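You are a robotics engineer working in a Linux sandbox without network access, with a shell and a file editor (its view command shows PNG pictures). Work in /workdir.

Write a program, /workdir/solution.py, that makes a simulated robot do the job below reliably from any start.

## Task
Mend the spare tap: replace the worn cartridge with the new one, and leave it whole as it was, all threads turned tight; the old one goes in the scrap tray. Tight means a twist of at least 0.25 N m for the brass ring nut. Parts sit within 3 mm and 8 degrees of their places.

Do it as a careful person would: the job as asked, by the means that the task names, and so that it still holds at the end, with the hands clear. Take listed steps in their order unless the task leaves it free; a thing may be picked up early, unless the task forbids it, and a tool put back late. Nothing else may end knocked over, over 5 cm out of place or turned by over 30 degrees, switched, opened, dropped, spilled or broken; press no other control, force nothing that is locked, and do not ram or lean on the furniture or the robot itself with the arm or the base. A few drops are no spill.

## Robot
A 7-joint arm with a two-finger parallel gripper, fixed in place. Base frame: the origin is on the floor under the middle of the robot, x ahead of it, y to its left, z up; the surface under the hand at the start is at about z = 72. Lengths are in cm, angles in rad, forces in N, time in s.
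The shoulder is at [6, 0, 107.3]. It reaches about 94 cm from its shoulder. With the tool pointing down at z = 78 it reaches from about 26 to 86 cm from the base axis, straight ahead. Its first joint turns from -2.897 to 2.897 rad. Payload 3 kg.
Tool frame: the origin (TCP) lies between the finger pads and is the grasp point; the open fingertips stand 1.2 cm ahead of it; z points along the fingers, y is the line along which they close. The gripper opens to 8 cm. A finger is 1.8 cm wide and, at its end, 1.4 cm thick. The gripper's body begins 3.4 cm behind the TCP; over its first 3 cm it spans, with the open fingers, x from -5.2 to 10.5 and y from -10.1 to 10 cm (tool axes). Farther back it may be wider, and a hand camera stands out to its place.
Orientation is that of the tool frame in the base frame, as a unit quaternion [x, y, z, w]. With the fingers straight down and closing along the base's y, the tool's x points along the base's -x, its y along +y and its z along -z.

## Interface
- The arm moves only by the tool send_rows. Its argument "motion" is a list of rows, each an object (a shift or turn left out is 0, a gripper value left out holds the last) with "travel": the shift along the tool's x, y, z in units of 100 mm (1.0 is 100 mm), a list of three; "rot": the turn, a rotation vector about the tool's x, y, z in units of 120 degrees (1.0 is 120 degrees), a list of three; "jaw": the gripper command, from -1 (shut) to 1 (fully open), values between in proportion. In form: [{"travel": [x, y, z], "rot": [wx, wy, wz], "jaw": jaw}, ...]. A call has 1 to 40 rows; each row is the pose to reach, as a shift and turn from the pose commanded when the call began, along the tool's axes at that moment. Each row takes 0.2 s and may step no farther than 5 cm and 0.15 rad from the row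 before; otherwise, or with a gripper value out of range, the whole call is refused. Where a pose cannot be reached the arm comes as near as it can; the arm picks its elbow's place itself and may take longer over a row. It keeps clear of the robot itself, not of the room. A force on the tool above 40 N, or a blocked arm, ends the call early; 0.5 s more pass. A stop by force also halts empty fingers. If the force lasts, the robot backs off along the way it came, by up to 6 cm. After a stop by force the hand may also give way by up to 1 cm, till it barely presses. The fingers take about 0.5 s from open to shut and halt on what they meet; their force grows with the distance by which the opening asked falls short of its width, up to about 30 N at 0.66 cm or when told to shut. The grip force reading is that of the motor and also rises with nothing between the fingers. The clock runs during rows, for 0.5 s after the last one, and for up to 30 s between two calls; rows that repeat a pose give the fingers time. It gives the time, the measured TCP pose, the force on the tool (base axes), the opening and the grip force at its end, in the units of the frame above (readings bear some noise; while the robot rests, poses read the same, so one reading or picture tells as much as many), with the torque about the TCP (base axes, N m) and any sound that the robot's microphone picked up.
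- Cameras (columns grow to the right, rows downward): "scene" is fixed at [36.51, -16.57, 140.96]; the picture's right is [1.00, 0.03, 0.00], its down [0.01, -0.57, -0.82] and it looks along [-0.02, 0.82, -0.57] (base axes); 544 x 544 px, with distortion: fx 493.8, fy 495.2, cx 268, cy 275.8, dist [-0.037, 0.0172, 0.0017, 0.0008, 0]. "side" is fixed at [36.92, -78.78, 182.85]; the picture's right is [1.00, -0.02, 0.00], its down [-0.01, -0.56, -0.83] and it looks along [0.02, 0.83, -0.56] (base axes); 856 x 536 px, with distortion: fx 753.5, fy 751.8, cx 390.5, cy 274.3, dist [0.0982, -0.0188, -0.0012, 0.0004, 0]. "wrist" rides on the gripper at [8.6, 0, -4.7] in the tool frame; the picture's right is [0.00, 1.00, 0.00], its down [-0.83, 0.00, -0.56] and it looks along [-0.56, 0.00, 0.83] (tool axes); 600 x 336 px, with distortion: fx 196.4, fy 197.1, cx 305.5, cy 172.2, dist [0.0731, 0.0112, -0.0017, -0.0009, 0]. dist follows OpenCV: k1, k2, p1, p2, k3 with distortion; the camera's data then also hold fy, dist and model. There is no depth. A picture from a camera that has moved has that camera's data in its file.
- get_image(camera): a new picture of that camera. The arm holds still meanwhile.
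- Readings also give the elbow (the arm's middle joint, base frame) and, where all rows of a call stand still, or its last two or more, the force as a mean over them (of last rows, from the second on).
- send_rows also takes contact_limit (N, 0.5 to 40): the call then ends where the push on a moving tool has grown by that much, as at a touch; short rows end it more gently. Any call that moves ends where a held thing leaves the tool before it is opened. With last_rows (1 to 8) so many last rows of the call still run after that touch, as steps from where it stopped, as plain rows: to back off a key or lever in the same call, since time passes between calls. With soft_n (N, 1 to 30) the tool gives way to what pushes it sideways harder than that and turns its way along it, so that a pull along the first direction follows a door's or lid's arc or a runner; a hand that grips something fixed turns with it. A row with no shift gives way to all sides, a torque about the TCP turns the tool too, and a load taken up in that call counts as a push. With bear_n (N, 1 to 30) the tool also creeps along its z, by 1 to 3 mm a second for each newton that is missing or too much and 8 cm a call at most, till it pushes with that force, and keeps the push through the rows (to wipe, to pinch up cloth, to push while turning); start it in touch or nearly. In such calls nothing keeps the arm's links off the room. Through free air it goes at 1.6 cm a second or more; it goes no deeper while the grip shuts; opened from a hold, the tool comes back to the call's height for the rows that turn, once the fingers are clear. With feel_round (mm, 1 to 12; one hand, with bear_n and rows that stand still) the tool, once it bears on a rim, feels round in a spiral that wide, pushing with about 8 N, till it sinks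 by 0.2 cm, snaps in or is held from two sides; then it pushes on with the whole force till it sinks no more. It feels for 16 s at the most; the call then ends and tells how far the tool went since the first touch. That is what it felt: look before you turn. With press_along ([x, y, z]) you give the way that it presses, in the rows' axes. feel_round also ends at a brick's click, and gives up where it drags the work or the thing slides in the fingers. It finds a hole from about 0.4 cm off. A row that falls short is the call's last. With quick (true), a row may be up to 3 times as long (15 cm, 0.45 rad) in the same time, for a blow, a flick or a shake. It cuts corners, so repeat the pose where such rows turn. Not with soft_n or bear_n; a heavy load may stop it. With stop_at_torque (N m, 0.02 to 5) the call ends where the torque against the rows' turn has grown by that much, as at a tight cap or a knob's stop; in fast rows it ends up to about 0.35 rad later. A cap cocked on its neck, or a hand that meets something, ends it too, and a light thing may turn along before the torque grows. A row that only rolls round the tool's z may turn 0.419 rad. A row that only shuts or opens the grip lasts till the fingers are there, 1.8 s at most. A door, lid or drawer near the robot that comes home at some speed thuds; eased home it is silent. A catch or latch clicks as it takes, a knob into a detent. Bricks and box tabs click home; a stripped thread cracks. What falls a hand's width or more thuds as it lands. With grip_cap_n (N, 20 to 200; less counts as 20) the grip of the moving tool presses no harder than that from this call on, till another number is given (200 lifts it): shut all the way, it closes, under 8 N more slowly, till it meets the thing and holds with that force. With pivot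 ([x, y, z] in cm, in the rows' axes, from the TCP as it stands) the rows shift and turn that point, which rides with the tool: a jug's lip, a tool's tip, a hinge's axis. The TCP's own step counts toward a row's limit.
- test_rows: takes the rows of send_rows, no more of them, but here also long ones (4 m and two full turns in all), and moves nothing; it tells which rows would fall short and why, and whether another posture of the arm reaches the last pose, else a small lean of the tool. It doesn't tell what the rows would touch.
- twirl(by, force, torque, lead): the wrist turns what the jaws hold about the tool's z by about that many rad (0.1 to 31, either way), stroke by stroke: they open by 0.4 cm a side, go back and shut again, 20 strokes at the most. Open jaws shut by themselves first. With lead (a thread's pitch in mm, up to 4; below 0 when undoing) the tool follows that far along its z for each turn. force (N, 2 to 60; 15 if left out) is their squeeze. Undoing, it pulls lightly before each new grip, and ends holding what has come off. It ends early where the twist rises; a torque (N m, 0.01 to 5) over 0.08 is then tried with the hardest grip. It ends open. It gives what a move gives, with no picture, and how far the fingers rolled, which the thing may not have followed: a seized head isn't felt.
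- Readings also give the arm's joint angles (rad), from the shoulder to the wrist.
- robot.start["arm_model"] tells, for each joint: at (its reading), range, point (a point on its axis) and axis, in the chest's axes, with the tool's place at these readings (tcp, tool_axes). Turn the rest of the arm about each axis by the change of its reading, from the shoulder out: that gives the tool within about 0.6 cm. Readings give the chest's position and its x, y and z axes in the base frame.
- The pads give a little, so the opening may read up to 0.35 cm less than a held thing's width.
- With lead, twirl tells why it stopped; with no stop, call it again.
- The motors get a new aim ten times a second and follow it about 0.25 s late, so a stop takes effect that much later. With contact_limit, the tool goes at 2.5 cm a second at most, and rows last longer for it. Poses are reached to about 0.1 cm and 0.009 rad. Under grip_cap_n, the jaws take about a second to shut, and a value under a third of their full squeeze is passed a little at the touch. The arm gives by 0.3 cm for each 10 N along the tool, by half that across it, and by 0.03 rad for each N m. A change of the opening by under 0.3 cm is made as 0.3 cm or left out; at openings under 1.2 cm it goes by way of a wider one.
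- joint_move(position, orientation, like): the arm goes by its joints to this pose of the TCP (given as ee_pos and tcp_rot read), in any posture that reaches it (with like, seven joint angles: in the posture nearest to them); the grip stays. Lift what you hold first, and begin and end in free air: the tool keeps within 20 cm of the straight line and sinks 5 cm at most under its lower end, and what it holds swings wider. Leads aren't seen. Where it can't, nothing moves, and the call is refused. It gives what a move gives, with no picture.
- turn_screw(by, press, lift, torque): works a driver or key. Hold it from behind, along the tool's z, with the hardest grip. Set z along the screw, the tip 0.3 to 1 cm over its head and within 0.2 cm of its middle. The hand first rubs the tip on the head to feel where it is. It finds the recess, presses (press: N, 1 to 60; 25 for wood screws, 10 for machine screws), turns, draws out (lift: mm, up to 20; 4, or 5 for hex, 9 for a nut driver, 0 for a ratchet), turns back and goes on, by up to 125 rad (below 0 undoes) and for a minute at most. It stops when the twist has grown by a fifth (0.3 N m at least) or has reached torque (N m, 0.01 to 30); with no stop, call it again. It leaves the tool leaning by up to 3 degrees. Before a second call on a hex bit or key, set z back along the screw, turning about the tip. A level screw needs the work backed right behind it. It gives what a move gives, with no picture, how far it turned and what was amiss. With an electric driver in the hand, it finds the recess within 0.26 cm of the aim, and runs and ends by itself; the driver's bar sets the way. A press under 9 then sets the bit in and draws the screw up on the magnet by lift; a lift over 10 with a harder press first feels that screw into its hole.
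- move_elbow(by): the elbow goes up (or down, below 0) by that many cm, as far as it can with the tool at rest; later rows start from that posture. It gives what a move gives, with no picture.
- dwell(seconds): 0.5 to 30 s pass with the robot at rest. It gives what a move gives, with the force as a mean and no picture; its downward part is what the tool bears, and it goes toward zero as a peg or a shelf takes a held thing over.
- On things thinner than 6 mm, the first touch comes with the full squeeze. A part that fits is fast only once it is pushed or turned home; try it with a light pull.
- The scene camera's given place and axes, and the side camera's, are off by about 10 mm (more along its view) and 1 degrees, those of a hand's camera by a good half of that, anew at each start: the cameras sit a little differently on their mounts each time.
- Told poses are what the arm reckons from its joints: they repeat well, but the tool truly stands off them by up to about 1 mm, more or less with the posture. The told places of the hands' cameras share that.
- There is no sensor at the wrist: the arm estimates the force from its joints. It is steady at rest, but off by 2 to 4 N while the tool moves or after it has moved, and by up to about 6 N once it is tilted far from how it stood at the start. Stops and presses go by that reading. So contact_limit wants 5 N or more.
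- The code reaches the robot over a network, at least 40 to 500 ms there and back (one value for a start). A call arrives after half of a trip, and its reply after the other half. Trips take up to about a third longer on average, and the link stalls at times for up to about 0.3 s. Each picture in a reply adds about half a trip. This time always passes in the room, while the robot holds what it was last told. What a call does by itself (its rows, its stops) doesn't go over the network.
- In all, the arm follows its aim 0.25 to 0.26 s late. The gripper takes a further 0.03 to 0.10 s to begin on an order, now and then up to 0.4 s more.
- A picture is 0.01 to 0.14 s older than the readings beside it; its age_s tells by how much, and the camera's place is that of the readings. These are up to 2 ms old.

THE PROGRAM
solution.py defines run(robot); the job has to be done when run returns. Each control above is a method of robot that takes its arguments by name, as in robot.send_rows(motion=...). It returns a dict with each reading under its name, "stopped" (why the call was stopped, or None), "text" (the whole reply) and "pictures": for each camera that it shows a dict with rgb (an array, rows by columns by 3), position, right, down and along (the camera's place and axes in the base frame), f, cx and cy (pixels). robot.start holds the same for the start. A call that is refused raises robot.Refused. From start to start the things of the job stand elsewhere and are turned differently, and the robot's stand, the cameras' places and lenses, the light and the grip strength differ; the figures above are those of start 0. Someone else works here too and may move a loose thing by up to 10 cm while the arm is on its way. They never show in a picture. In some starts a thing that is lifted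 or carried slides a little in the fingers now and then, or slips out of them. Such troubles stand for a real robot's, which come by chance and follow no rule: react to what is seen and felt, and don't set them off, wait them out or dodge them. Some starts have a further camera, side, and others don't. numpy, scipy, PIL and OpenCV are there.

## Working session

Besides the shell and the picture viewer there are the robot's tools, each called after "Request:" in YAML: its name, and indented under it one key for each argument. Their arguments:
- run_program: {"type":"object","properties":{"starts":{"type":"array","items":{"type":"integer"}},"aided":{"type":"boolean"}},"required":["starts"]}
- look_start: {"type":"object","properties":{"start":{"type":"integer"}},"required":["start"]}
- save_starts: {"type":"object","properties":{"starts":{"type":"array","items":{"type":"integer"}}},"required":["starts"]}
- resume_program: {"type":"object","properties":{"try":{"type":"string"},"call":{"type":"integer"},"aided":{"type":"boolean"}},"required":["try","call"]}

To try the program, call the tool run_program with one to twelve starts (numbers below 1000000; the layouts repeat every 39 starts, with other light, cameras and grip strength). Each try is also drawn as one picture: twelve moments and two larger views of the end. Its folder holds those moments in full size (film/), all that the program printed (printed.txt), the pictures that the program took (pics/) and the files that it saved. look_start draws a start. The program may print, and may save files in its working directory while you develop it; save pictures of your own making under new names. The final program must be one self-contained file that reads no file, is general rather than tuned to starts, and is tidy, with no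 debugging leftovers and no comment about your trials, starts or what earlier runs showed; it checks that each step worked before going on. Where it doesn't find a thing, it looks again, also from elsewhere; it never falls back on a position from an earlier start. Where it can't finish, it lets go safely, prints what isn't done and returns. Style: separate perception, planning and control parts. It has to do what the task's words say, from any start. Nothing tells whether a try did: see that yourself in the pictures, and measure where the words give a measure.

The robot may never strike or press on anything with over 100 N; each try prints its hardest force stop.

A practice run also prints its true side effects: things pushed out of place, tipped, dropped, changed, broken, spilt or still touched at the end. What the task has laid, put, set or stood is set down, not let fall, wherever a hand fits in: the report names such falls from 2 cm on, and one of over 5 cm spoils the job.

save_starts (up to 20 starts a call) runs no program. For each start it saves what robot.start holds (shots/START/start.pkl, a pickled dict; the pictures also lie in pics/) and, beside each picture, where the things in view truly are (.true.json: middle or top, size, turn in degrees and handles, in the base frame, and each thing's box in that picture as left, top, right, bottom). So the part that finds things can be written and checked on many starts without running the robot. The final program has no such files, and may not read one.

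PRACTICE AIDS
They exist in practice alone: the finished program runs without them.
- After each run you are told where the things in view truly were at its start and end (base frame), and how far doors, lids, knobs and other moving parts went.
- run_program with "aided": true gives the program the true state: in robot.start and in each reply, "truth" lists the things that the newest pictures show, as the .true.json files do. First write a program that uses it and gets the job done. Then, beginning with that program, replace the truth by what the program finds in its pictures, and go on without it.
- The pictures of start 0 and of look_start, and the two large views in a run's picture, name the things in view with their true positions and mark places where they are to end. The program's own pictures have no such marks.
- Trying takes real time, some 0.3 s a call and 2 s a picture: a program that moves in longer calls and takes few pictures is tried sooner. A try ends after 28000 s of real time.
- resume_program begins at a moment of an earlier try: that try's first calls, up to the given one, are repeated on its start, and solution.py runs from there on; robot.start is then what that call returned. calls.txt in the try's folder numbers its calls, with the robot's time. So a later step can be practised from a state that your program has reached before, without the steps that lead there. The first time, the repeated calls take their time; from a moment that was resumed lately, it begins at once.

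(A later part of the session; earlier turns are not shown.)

Request:
run_program:
  starts: [1]
  aided: true

```text
start 1: the program ran to its end; ended at 515 s after 185 calls; force stops 0; side effects: none; picture: runs/024_start1/film.png
truly, at the start (base frame, cm): new cartridge middle [41.3, 69.7, 76.5], turned 123.0 degrees; chrome dome middle [51.3, 64.0, 85.5], turned -45.0 degrees; chrome lever middle [54.1, 61.1, 89.0], turned -45.0 degrees; scrap tray top [62.2, 44.5, 73.4], turned -45.0 degrees
truly, at the end (base frame, cm): new cartridge middle [51.0, 64.0, 85.7], turned -45.0 degrees; chrome dome middle [51.1, 64.0, 85.5], turned -76.0 degrees; chrome lever middle [54.0, 61.2, 89.0], turned -45.0 degrees; worn cartridge middle [62.3, 44.7, 76.9], turned -45.0 degrees; scrap tray top [62.2, 44.5, 73.4], turned -45.0 degrees; spare tap middle [54.8, 60.3, 79.3], turned -45.0 degrees; green work board middle [52.7, 62.6, 72.5], turned -45.0 degrees; scrap tray middle [62.2, 44.5, 74.1], turned -45.0 degrees
Done: take off the lever
Done: take off the dome
Done: take off the ring nut
Done: put the worn cartridge in the scrap tray
Done: fit the new cartridge
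Done: fit the ring nut
Done: fit the dome
Done: fit the lever
```

```bash
cd /workdir && cut -c1-200 runs/024_start1/log.txt | grep -v ' pic ' | sed -E 's/ +/ /g; s/stopped in row/stop/; s/the force on the tool changed.*/force/' | awk 'NR<=215' | cut -c1-150
```

```text
 1 t4 move<travel<measure_bench n11 [ 1.98 -8. 104.97] [228 0 0] q7 7 F[0 0 0] w 8.01 
 3 t6 move<travel<measure_bench n5 [-0.03 -8. 95.11] [225 0 0] q7 11 F[ 0 2 -1] w 8.01 
 5 t10 move<travel<measure_bench n16 [ -2.98 -0.48 100.96] [315 0 0] q7 -75 F[ 0 -1 2] w 8.01 
 7 t14 move<travel<measure_bench n15 [ 0.03 0.06 99.94] [225 0 0] q7 11 F[ 0 -1 1] w 8.01 
 9 t18 move<travel<measure_bench n14 [ 0.01 0. 100.04] [135 0 0] q7 98 F[0 0 0] w 8.01 
 ## survey tap [51.23 64.05 73. ] yaw -44.9 | err [-0.06 0.04] 0.1 mount [ 0.03 -0.34 0.71 0.01 0.01 -0. ] bare 10; new cartridge at [-11.14 -3.09 0.0
 11 t26 move<travel<measure_tap n16 [ 0.03 -0.04 96.01] [225 0 0] q7 11 F[0 0 0] w 8.01 
 ## measure_tap tap [51.25 64.06 73. ] yaw -45.0 | err [-0.04 0.05] 0.0 0.2s
 13 t30 move<travel<take_off n15 [ 0.01 -0.03 93.12] [315 0 0] q7 -76 F[-1 0 2] w 8.01 
 14 t32 feel<take_off<set_aside n7 [-0.01 -0.02 88.67] [315 0 0] q7 -75 F[-1 0 2] w 8.01 
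 15 t34 jaws<close_on<take_off n3 [-0.01 -0.02 88.67] [315 0 0] q7 -75 F[-1 0 2] w 4.37 
 16 t35 pull_free<take_off<set_aside n5 [-0.04 0. 89.56] [315 0 0] q7 -75 F[-1 0 -1] w 4.37 off[ 0.1 -0.07 0.06] tilt 0 ['heard: pop']
 17 t40 move<travel<land n21 [ -0.04 -19.52 76.29] [315 0 0] q7 -65 F[ 0 2 -1] w 4.37 off[0.08 0.07 0.09] tilt 0 
 18 t43 feel<land<put_down n11 [ -0.11 -19.54 73.77] [315 0 0] q7 -65 F[0 1 1] w 4.37 off[ 0.16 0.05 -0.03] tilt 0 stop 9: force
 19 t44 jaws<let_go<land n3 [ -0.01 -19.57 73.8 ] [315 0 0] q7 -65 F[0 1 0] w 7.49 
 20 t46 move<withdraw<land n5 [ -0.02 -19.5 80.76] [315 0 0] q7 -66 F[0 0 0] w 7.49 
 21 t47 jaws<withdraw<land n3 [ -0.02 -19.5 80.76] [315 0 0] q7 -67 F[0 0 0] w 7.98 
 ## find_again support 19.0 area 23.0 moved [ 0.05 -0.11 0.01]
 ## confirm lever at [ 0.09 -19.56 -0.99] yaw -45 tilt 0 | err [ 0.06 -0.01 -0.04] yaw 0 tilt 0 0.4s
 ## set_aside ======== lever True 1.2s
 23 t52 move<travel<measure_tap n19 [-0.06 -0.05 96.09] [225 0 0] q7 11 F[-1 1 0] w 7.98 
 ## measure_tap tap [51.25 64.05 73. ] yaw -44.9 | err [-0.04 0.04] 0.1 0.2s
 25 t54 move<travel<take_off n3 [ 0.02 0.01 90.38] [225 0 0] q7 11 F[0 1 1] w 7.98 
 26 t56 feel<take_off<set_aside n7 [ 0.04 -0. 86.06] [225 0 0] q7 12 F[0 1 2] w 7.98 
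 27 t58 jaws<close_on<take_off n3 [-0. -0. 86.07] [225 0 0] q7 12 F[0 1 3] w 5.43 
 28 t59 pull_free<take_off<set_aside n5 [ 0.03 0.01 87. ] [225 0 0] q7 12 F[ 0 0 -1] w 5.43 off[ 0.01 -0.04 0.05] tilt 0 ['heard: pop']
 29 t65 move<travel<land n24 [-10.93 -19.56 76.26] [225 0 0] q7 26 F[2 1 0] w 5.43 off[ 0.01 -0.01 0.01] tilt 0 
 30 t68 feel<land<put_down n11 [-11.01 -19.44 73.83] [225 0 0] q7 27 F[1 0 2] w 5.43 off[ 0.06 -0.01 -0.02] tilt 0 stop 9: force
 31 t69 jaws<let_go<land n3 [-11.01 -19.45 73.83] [225 0 0] q7 27 F[1 0 2] w 8.01 
 32 t70 move<withdraw<land n5 [-10.99 -19.47 80.78] [225 0 0] q7 26 F[0 1 0] w 8.01 
 ## find_again support 10.2 area 11.7 moved [-0.07 -0. 0.01]
 ## confirm dome at [-11.1 -19.55 -0.99] yaw -135 tilt 0 | err [-0.11 0.04 0.01] yaw -0 tilt 0 0.3s
 ## set_aside ======== dome True 1.1s
 34 t74 move<travel<measure_tap n12 [-0.16 -0.01 96.17] [225 0 0] q7 11 F[0 0 1] w 8.01 
 ## measure_tap tap [51.21 64.04 73. ] yaw -44.9 | err [-0.08 0.03] 0.1 0.2s
 36 t78 move<travel<take_off n15 [ 0.01 -0.05 89.9 ] [145 0 0] q7 88 F[0 0 2] w 8.01 
 37 t80 feel<take_off<set_aside n6 [-0.02 -0.07 85.96] [145 0 0] q7 88 F[1 1 1] w 8.01 
 38 t82 jaws<close_on<take_off n3 [ 0.02 0.02 86.01] [145 0 0] q7 88 F[1 2 1] w 4.76 
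 39 t86 roll<unscrew<take_off n20 [ 0.04 0. 86.18] [433 0 0] q7 -186 F[0 2 1] w 4.76 off[-0.02 -0.04 0.03] tilt 0 
 40 t88 jaws<let_go<unscrew n3 [ 0.04 0. 86.18] [433 0 0] q7 -186 F[0 1 2] w 6.55 
 41 t91 roll<unscrew<take_off n14 [-0.09 0.04 86.2 ] [137 0 0] q7 95 F[ 0 0 -1] w 6.55 
 42 t93 jaws<close_on<unscrew n3 [-0.04 -0.01 86.18] [137 0 0] q7 94 F[-1 -1 0] w 4.68 
 43 t97 roll<unscrew<take_off n20 [ 0.01 0.04 86.35] [428 0 0] q7 -181 F[3 2 0] w 4.68 off[-0.07 -0.02 0. ] tilt 0 
 44 t99 jaws<let_go<unscrew n3 [ 0.01 0.04 86.36] [428 0 0] q7 -182 F[ 0 -1 0] w 6.50 
 45 t102 roll<unscrew<take_off n14 [ 0.01 0.02 86.33] [136 0 0] q7 96 F[1 1 0] w 6.50 
 46 t104 jaws<close_on<unscrew n3 [-0. 0. 86.34] [137 0 0] q7 95 F[1 1 1] w 4.81 
 47 t108 roll<unscrew<take_off n20 [ 0.03 -0.01 86.51] [427 0 0] q7 -180 F[ 0 1 -1] w 4.81 off[-0.02 -0.02 0.06] tilt 0 
 48 t110 jaws<let_go<unscrew n3 [ 0.03 -0.01 86.51] [427 0 0] q7 -180 F[ 0 1 -1] w 6.50 
 49 t113 roll<unscrew<take_off n14 [-0.01 0.04 86.49] [138 0 0] q7 94 F[1 1 0] w 6.50 
 50 t114 jaws<close_on<unscrew n3 [-0.02 -0.01 86.49] [138 0 0] q7 94 F[1 0 0] w 4.81 
 51 t119 roll<unscrew<take_off n20 [-0.02 0.02 86.61] [428 0 0] q7 -181 F[0 2 0] w 4.81 off[-0.06 0.01 0.06] tilt 0 
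 52 t122 feel<unscrew<take_off n10 [-0.02 0.02 87.41] [428 0 0] q7 -181 F[ 0 2 -2] w 4.81 off[-0.06 0.01 0.06] tilt 0 
 53 t128 move<travel<land n27 [-22.05 -19.56 76.29] [315 0 0] q7 -46 F[1 2 0] w 4.81 off[0.05 0.02 0.04] tilt 0 
 54 t130 feel<land<put_down n11 [-22. -19.43 73.71] [315 0 0] q7 -46 F[-1 0 1] w 4.81 off[-0.01 0.01 -0.04] tilt 0 stop 9: force
 55 t132 jaws<let_go<land n3 [-22. -19.43 73.71] [315 0 0] q7 -46 F[-1 1 1] w 8.01 
 56 t133 move<withdraw<land n5 [-21.96 -19.45 80.71] [315 0 0] q7 -47 F[-2 0 0] w 8.01 
 ## find_again support 11.6 area 14.0 moved [-0.03 -0.06 0.01]
 ## confirm ring nut at [-22.01 -19.5 -0.99] yaw -45 tilt 0 | err [-0.05 -0.04 -0.04] yaw 0 tilt 0 0.3s
 ## set_aside ======== ring nut True 1.2s
 58 t138 move<travel<measure_tray n19 [16.42 -8.96 98.09] [225 0 0] q7 -2 F[-1 1 1] w 8.01 
 60 t141 move<travel<measure_tap n7 [-0.03 0. 95.97] [225 0 0] q7 11 F[1 0 0] w 8.01 
 ## measure_tap tap [51.2 64.09 73. ] yaw -44.9 | err [0.01 0.07] 0.1 0.2s
 62 t143 move<travel<take_off n3 [ 0.06 0.03 89.35] [225 0 0] q7 12 F[-1 1 0] w 8.01 
 63 t144 feel<take_off<scrap n3 [-0.02 0.01 88.58] [225 0 0] q7 11 F[0 1 1] w 8.01 
 64 t145 jaws<close_on<take_off n3 [-0.02 0.01 88.58] [225 0 0] q7 11 F[0 1 1] w 0.83 
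 65 t147 pull_free<take_off<scrap n5 [-0.01 0.01 89.46] [225 0 0] q7 11 F[ 0 0 -2] w 0.83 off[ 0.05 -0.02 -0.04] tilt 0 
 66 t152 move<travel<land n22 [21.39 -5.82 83.94] [225 0 0] q7 -5 F[ 0 2 -1] w 0.83 off[ 0.05 -0.07 -0.06] tilt 1 
 67 t155 feel<land<put_down n10 [21.48 -5.81 80.33] [225 0 0] q7 -5 F[0 2 2] w 0.83 off[ 0.01 -0.09 0.03] tilt 0 
 68 t156 jaws<let_go<land n3 [21.48 -5.81 80.34] [225 0 0] q7 -5 F[0 2 2] w 4.03 
 ## scrap LOST [62.26 44.81 76.25]
 69 t158 move<withdraw<recover n5 [21.52 -5.85 87.36] [225 0 0] q7 -6 F[0 0 0] w 4.03 
 70 t159 jaws<withdraw<recover n3 [21.52 -5.85 87.35] [225 0 0] q7 -6 F[0 0 0] w 8.01 
 71 t163 move<travel<look_round n15 [21.45 -5.81 90.06] [139 0 0] q7 75 F[-1 0 1] w 8.01 
 73 t167 move<travel<look_round n19 [21.4 -5.85 89.95] [259 0 0] q7 -36 F[0 1 2] w 8.01 
 75 t172 move<travel<look_round n19 [21.42 -5.88 89.97] [379 0 0] q7 -147 F[ 0 -1 1] w 8.01 
 ## look_round support 9.2 area 15.3 tilt 0 3.8s
 ## locate worn cartridge at [21.51 -5.83 0.41] yaw 129 tilt 0 | err [-0.04 0.16 -0.04] yaw -96 tilt 0 rib False 3.8s
 77 t182 move<travel<measure_tray n26 [16.52 -8.92 98.02] [225 0 0] q7 1 F[0 0 0] w 8.01 
 ## scrap ======== worn cartridge True 0.5s
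 79 test every row is in reach
 80 t186 move<travel<pick n17 [-12.67 -3.93 82.18] [162 -15 0] q7 94 F[-1 1 0] w 8.01 
 81 t188 jaws<pick<shift n3 [-12.67 -3.93 82.19] [162 -15 0] q7 94 F[-1 1 1] w 6.60 
 82 t189 move<pick<shift n2 [-12.76 -3.88 82.17] [162 -15 0] q7 94 F[-1 1 0] w 6.60 
 ## find_again support 13.4 area 21.8 moved [ 0.12 -0.04 0. ]
 ## confirm new cartridge at [-10.98 -3.03 0.01] yaw 132 tilt 0 | err [-0.09 0.06 -0.04] yaw 99 tilt 0 0.2s
 84 t190 move<pick<shift n2 [-12.23 -3.62 80.74] [162 -15 0] q7 94 F[0 1 1] w 6.60 
 ## find_again support 12.5 area 22.0 moved [0.02 0. 0. ]
 ## confirm new cartridge at [-10.96 -3.01 0.01] yaw 132 tilt 0 | err [-0.06 0.06 -0.04] yaw 99 tilt 0 0.3s
 86 t193 feel<pick<shift n11 [-11.18 -3.15 76.49] [162 -15 0] q7 94 F[0 0 2] w 6.60 stop 10: force
 ## set_aside LOST [41.05 69.74 76.49]
 ## install LOST [41.05 69.74 76.49]
 87 t195 move<withdraw<recover n5 [-12.84 -4. 83.17] [162 -15 0] q7 94 F[0 1 0] w 6.60 
 88 t196 jaws<withdraw<recover n3 [-12.83 -3.99 83.16] [162 -15 0] q7 94 F[0 1 0] w 8.01 
 89 t198 move<travel<look_round n7 [-11.19 -3.14 95.53] [163 0 0] q7 82 F[-1 0 0] w 8.01 
 91 t203 move<travel<look_round n19 [-11.16 -3.12 95.46] [283 0 0] q7 -33 F[-1 0 0] w 8.01 
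 93 t208 move<travel<look_round n19 [-11.15 -3.17 95.52] [403 0 0] q7 -149 F[-1 1 0] w 8.01 
 ## look_round support 11.0 area 13.8 tilt 0 2.9s
 ## locate new cartridge at [-11.04 -3.11 0.01] yaw 32 tilt 0 | err [-0.03 0.02 -0.04] yaw -1 tilt 0 rib True 2.9s
 95 test every row is in reach
 96 t215 move<travel<pick n20 [-15.3 -5.74 80.38] [347 45 0] q7 -62 F[-1 2 2] w 8.01 
 97 t217 jaws<pick<shift n3 [-15.3 -5.73 80.41] [347 45 0] q7 -62 F[-1 2 3] w 6.60 
 98 t218 move<pick<shift n2 [-15.22 -5.68 80.32] [347 45 0] q7 -62 F[-1 1 2] w 6.60 
 ## find_again support 8.8 area 10.4 moved [ 0.14 -0.04 0. ]
 ## confirm new cartridge at [-10.91 -3.04 0.01] yaw 32 tilt 0 | err [ 0.1 -0.02 -0.04] yaw -1 tilt 0 0.3s
100 t219 move<pick<shift n2 [-14.19 -5.12 79.29] [347 45 0] q7 -62 F[-1 2 1] w 6.60 
 ## find_again support 7.7 area 8.6 moved [-0.02 0.03 0. ]
 ## confirm new cartridge at [-10.95 -3.03 0.01] yaw 32 tilt 0 | err [ 0.08 0.01 -0.04] yaw -1 tilt 0 0.3s
102 t222 feel<pick<shift n11 [-10.98 -3.08 75.42] [347 45 0] q7 -64 F[-1 1 2] w 6.60 
103 t224 jaws<close_on<pick n3 [-10.99 -3.07 75.42] [347 45 0] q7 -64 F[-1 0 1] w 3.41 
104 t232 move<travel<land n35 [ 22.1 -19.48 77.69] [330 45 0] q7 -39 F[-1 3 0] w 3.41 off[-0.09 0.07 -0.04] tilt 0 
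105 t234 feel<land<shift n9 [ 21.98 -19.61 74.47] [330 45 0] q7 -35 F[0 0 1] w 3.41 off[-0.03 0.02 -0. ] tilt 0 
106 t236 jaws<let_go<land n3 [ 21.98 -19.63 74.48] [330 45 0] q7 -35 F[0 1 1] w 6.60 
 ## set_aside LOST [53. 34.71 74.31]
 ## install LOST [53. 34.71 74.31]
107 t237 move<withdraw<recover n5 [ 17.16 -20.8 79.44] [330 45 0] q7 -38 F[ 1 -1 0] w 6.60 
108 t238 jaws<withdraw<recover n3 [ 17.16 -20.8 79.44] [330 45 0] q7 -38 F[ 1 -1 0] w 8.01 
109 t243 move<travel<look_round n18 [ 21.95 -19.65 89.99] [376 0 0] q7 -151 F[-1 1 0] w 8.01 
111 t247 move<travel<look_round n19 [ 22.05 -19.48 89.99] [256 0 0] q7 -38 F[0 1 0] w 8.01 
113 t252 move<travel<look_round n19 [ 21.97 -19.59 90. ] [136 0 0] q7 76 F[0 0 1] w 8.01 
 ## look_round support 9.8 area 14.4 tilt 0 3.9s
 ## locate new cartridge at [ 21.9 -19.63 -0.99] yaw 16 tilt 0 | err [-0.04 0.05 -0.04] yaw 0 tilt 0 rib True 3.9s
115 t260 move<travel<measure_tap n16 [-0.1 -0.04 96.09] [225 0 0] q7 11 F[0 0 0] w 8.01 
 ## measure_tap tap [51.2 64.08 73. ] yaw -44.9 | err [0.01 0.07] 0.1 0.2s
117 t266 move<travel<pick n26 [ 21.91 -19.66 85.35] [376 0 0] q7 -148 F[-1 0 1] w 8.01 
118 t267 jaws<pick<install n3 [ 21.97 -19.57 85.37] [376 0 0] q7 -148 F[-1 0 1] w 4.00 
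119 t268 move<pick<install n2 [ 21.96 -19.62 85.34] [376 0 0] q7 -147 F[-2 0 1] w 4.00 
 ## find_again support 12.7 area 15.6 moved [-0.03 -0.05 0. ]
 ## confirm new cartridge at [ 21.93 -19.67 -0.99] yaw 16 tilt 0 | err [-0.07 0. -0.04] yaw 0 tilt 0 0.3s
121 t270 move<pick<install n4 [ 21.82 -19.71 80.92] [376 0 0] q7 -145 F[0 0 1] w 4.00 
 ## find_again support 14.4 area 17.5 moved [0. 0.01 0. ]
 ## confirm new cartridge at [ 21.92 -19.66 -0.99] yaw 16 tilt 0 | err [-0.07 0.01 -0.04] yaw 0 tilt 0 0.3s
123 t272 feel<pick<install n6 [ 21.97 -19.65 78.39] [376 0 0] q7 -144 F[-1 0 2] w 4.00 
124 t274 jaws<close_on<pick n3 [ 21.97 -19.66 78.38] [376 0 0] q7 -144 F[-1 0 2] w 0.83 
125 t280 move<travel<insert n30 [-0.01 0.08 94.25] [225 1 0] q7 9 F[0 0 1] w 0.83 off[ 0.09 0. -0.05] tilt 1 
126 t284 feel<insert<install n17 [-0.03 0.08 88.56] [225 0 0] q7 9 F[0 0 3] w 0.83 off[ 0.05 -0.09 -0.04] tilt 0 stop 17: force
127 t287 press_home<install<see_through n10 [-0.03 0.08 88.53] [225 0 0] q7 9 F[ 0 -2 14] w 0.83 off[ 0.06 -0.09 0.03] tilt 0 
128 t288 move<let_go<press_home n2 [-0.03 0.07 88.54] [225 0 0] q7 9 F[ 0 -1 10] w 0.83 
129 t290 jaws<let_go<press_home n3 [-0.03 0.07 88.55] [225 0 0] q7 9 F[0 0 2] w 4.03 
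130 t291 move<withdraw<install n5 [ 0.05 -0.02 95.02] [225 0 0] q7 9 F[0 1 0] w 4.03 
131 t292 jaws<withdraw<install n3 [ 0.05 -0.01 95.02] [225 0 0] q7 9 F[0 1 0] w 8.01 
 ## install ======== new cartridge True 1.2s
132 t294 move<travel<measure_tap n2 [-0.09 0. 95.99] [225 0 0] q7 10 F[1 0 1] w 8.01 
 ## measure_tap tap [51.19 64.08 73. ] yaw -44.9 | err [0. 0.07] 0.1 0.1s
134 t297 move<travel<pick n14 [-21.89 -19.55 80.64] [255 0 0] q7 5 F[0 1 1] w 8.01 
135 t298 move<pick<install n2 [-21.94 -19.49 80.73] [255 0 0] q7 5 F[-1 1 1] w 8.01 
 ## find_again support 11.9 area 14.1 moved [-0.02 0.12 0. ]
 ## confirm ring nut at [-22.05 -19.46 -0.99] yaw -45 tilt 0 | err [-0.06 0.07 -0.04] yaw 0 tilt 0 0.3s
137 t300 move<pick<install n4 [-22.05 -19.45 75.87] [255 0 0] q7 6 F[-1 0 2] w 8.01 
 ## find_again support 11.5 area 13.1 moved [ 0.02 -0.03 0. ]
 ## confirm ring nut at [-22.01 -19.47 -0.99] yaw -45 tilt 0 | err [-0.04 0.05 -0.04] yaw 0 tilt 0 0.3s
139 t302 feel<pick<install n5 [-22.03 -19.52 73.78] [255 0 0] q7 6 F[0 1 2] w 8.01 
140 t304 jaws<close_on<pick n3 [-21.98 -19.51 73.76] [255 0 0] q7 6 F[-1 1 2] w 4.81 
141 t309 move<travel<insert n25 [-0.09 -0.04 93.39] [225 0 0] q7 10 F[0 0 0] w 4.81 off[-0.06 -0.08 0.04] tilt 1 
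142 t314 feel<insert<install n20 [ 0.04 -0.03 86.64] [225 0 0] q7 10 F[-1 0 2] w 4.81 off[ 0.02 -0.02 0.09] tilt 0 stop 19: force
143 t315 jaws<let_go<screw_down n3 [ 0.04 -0.03 86.64] [225 0 0] q7 10 F[0 0 2] w 6.01 
144 t366 twirl<screw_down<install n0 [ 0.07 -0.01 86.18] [257 -1 1] q7 -17 F[1 1 1] w 7.33 ['fingers rolled: 12.008', 'strokes: 6']
145 t406 twirl<screw_down<install n0 [ 0.01 0.01 86. ] [240 0 1] q7 -1 F[0 0 0] w 7.23 the twist at the wrist rose to the torque asked for ['fingers r
146 t420 twirl<screw_down<install n0 [-0. -0. 85.99] [217 0 0] q7 21 F[0 0 2] w 7.33 the twist at the wrist rose to the torque asked for ['fingers rol
147 t422 move<withdraw<install n5 [ 0.01 0.01 92.95] [217 0 0] q7 20 F[1 1 2] w 7.33 
148 t424 jaws<withdraw<install n3 [ 0.01 0.01 92.94] [217 0 0] q7 20 F[1 1 2] w 8.01 
 ## install ======== ring nut True 1.2s
149 t425 move<travel<measure_tap n4 [ 0.01 -0.07 96.02] [225 0 0] q7 12 F[-1 1 0] w 8.01 
 ## measure_tap tap [51.15 64.14 73. ] yaw -45.8 | err [-0.1 0.07] 0.2 0.2s
151 t428 move<travel<pick n12 [-10.75 -19.64 80.85] [255 0 0] q7 3 F[0 0 0] w 8.01 
152 t429 move<pick<install n2 [-10.63 -19.71 80.85] [255 0 0] q7 3 F[0 0 0] w 8.01 
 ## find_again support 9.9 area 11.7 moved [ 0.07 -0.05 0. ]
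 ## confirm dome at [-10.58 -19.69 -0.99] yaw -135 tilt 0 | err [-0.04 -0.01 0.01] yaw -0 tilt 0 0.2s
154 t431 move<pick<install n4 [-10.59 -19.74 76.6 ] [255 0 0] q7 4 F[ 0 -1 1] w 8.01 
 ## find_again support 7.4 area 9.2 moved [-0.04 0.02 0. ]
 ## confirm dome at [-10.63 -19.71 -0.99] yaw -135 tilt 0 | err [-0.08 0.01 0.01] yaw -0 tilt 0 0.4s
156 t434 feel<pick<install n6 [-10.58 -19.75 73.83] [255 0 0] q7 4 F[0 0 2] w 8.01 
157 t435 jaws<close_on<pick n3 [-10.55 -19.71 73.82] [255 1 0] q7 4 F[0 0 1] w 5.43 
158 t440 move<travel<insert n22 [ 0.03 -0.07 93.43] [224 0 0] q7 13 F[-1 0 0] w 5.43 off[-0.08 -0.04 -0.02] tilt 1 
159 t444 feel<insert<install n21 [ 0.04 -0.02 86.71] [224 0 0] q7 14 F[0 0 1] w 5.43 off[-0.03 -0.03 -0.04] tilt 0 stop 19: force
160 t451 insert<install<see_through n3 [ 0.12 -0.16 86.18] [224 -1 0] q7 14 F[1 3 1] w 5.43 off[-0.09 -0.02 0.03] tilt 0 stop 3: it sank and bears aga
161 t454 press_home<install<see_through n10 [ 0.07 -0.07 85.84] [224 -2 0] q7 14 F[-1 -2 30] w 5.43 off[-0.06 -0. -0.21] tilt 0 ['heard: snap']
162 t455 move<let_go<press_home n3 [ 0.07 -0.07 85.84] [224 -1 0] q7 14 F[ 1 2 21] w 5.43 
163 t457 jaws<let_go<press_home n3 [ 0.07 -0.07 85.84] [224 -1 0] q7 14 F[0 0 1] w 8.01 
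164 t459 move<withdraw<install n5 [ 0.2 -0.43 91.51] [224 -1 0] q7 14 F[0 1 0] w 8.01 
 ## install ======== dome True 1.3s
165 t460 move<travel<measure_tap n3 [-0.03 -0.05 95.99] [224 0 0] q7 14 F[ 1 1 -1] w 8.01 
 ## measure_tap tap [51.19 64.12 73. ] yaw -45.9 | err [-0.06 0.05] 0.1 0.2s
167 t465 move<travel<pick n19 [ 0.59 -19.57 80.82] [315 0 0] q7 -62 F[0 0 1] w 8.01 
168 t466 jaws<pick<install n3 [ 0.6 -19.58 80.81] [315 0 0] q7 -63 F[1 0 0] w 7.49 
169 t467 move<pick<install n2 [ 0.44 -19.57 80.77] [315 0 0] q7 -62 F[1 0 0] w 7.49 
 ## find_again support 18.9 area 23.0 moved [ 0.07 -0.03 0. ]
 ## confirm lever at [ 0.56 -19.53 -0.99] yaw -45 tilt 0 | err [ 0.11 -0.06 -0.04] yaw -0 tilt 0 0.5s
171 t469 move<pick<install n3 [ 0.61 -19.53 78.11] [315 0 0] q7 -61 F[-1 0 2] w 7.49 
 ## find_again support 16.8 area 20.5 moved [ 0.03 -0.02 0. ]
 ## confirm lever at [ 0.59 -19.53 -0.99] yaw -47 tilt 0 | err [ 0.08 -0.14 -0.04] yaw -2 tilt 0 0.4s
173 t472 feel<pick<install n9 [ 0.57 -19.51 73.72] [314 0 0] q7 -58 F[-1 0 0] w 7.49 
174 t473 jaws<close_on<pick n3 [ 0.55 -19.51 73.71] [313 0 0] q7 -58 F[-1 0 -1] w 4.37 
175 t479 move<travel<insert n21 [-0.04 -0.02 93.41] [314 0 0] q7 -73 F[-2 -1 0] w 4.37 off[-0.1 -0.12 -0.1 ] tilt 0 
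176 t481 feel<insert<install n15 [ 0.1 -0. 89.87] [314 0 0] q7 -72 F[ 1 -2 0] w 4.37 off[-0.1 -0.14 -0. ] tilt 1 stop 11: force
177 t500 insert<install<see_through n3 [ 0.15 -0.24 88.69] [314 0 0] q7 -72 F[ 4 11 5] w 4.37 off[-0.15 -0.11 -0.01] tilt 0 ['the tool went since the 
178 t502 press_home<install<see_through n10 [ 0.17 -0.15 88.53] [314 0 0] q7 -72 F[-1 0 29] w 4.37 off[-0.17 -0.16 -0.08] tilt 0 ['heard: snap']
179 t504 move<let_go<press_home n3 [ 0.17 -0.15 88.53] [314 0 0] q7 -72 F[ 1 3 19] w 4.37 
180 t506 jaws<let_go<press_home n3 [ 0.17 -0.15 88.53] [314 0 0] q7 -72 F[0 1 1] w 7.49 
181 t507 move<withdraw<install n5 [ 0.37 -0.36 94.13] [314 0 0] q7 -72 F[ 0 0 -1] w 7.49 
182 t509 jaws<withdraw<install n3 [ 0.37 -0.36 94.13] [314 0 0] q7 -73 F[ 0 0 -1] w 7.98 
 ## install ======== lever True 1.7s
183 t510 jaws<let_go<stand_clear n3 [ 0.37 -0.36 94.13] [314 0 0] q7 -73 F[ 0 0 -1] w 7.98 
184 t512 move<withdraw<stand_clear n5 [ 0.36 -0.34 101.12] [314 0 0] q7 -74 F[0 0 1] w 7.98 
185 t515 move<travel<stand_clear n16 [ -0.04 -13.92 105.05] [224 0 0] q7 16 F[0 0 1] w 7.98 
{'name': 'chrome lever', 'centre': [54.0, 61.2, 89.0], 'size': [12.5, 4.4, 4.3], 'yaw': -45.0, 'tilt': 0, 'foot_top_z': [86.8, 91.2]}
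{'name': 'chrome dome', 'centre': [51.1, 64.0, 85.5], 'size': [5.5, 5.5, 2.6], 'yaw': -76.0, 'tilt': 0, 'foot_top_z': [84.2, 86.8]}
{'name': 'brass ring nut', 'centre': [51.2, 64.0, 85.2], 'size': [4.9, 4.9, 1.9], 'yaw': -125.0, 'tilt': 0, 'foot_top_z': [84.3, 86.2]}
{'name': 'worn cartridge', 'centre': [62.3, 44.7, 76.9], 'size': [3.5, 3.7, 6.9], 'yaw': -45.0, 'tilt': 0, 'foot_top_z': [73.4, 80.3]}
{'name': 'new cartridge', 'centre': [51.0, 64.0, 85.7], 'size': [3.5, 3.7, 6.9], 'yaw': -45.0, 'tilt': 0, 'foot_top_z': [82.2, 89.1]}
{'name': 'spare tap', 'centre': [54.8, 60.3, 79.3], 'size': [23.5, 12.0, 12.6], 'yaw': -45.0, 'tilt': 0, 'foot_top_z': [73.0, 85.6]}
```

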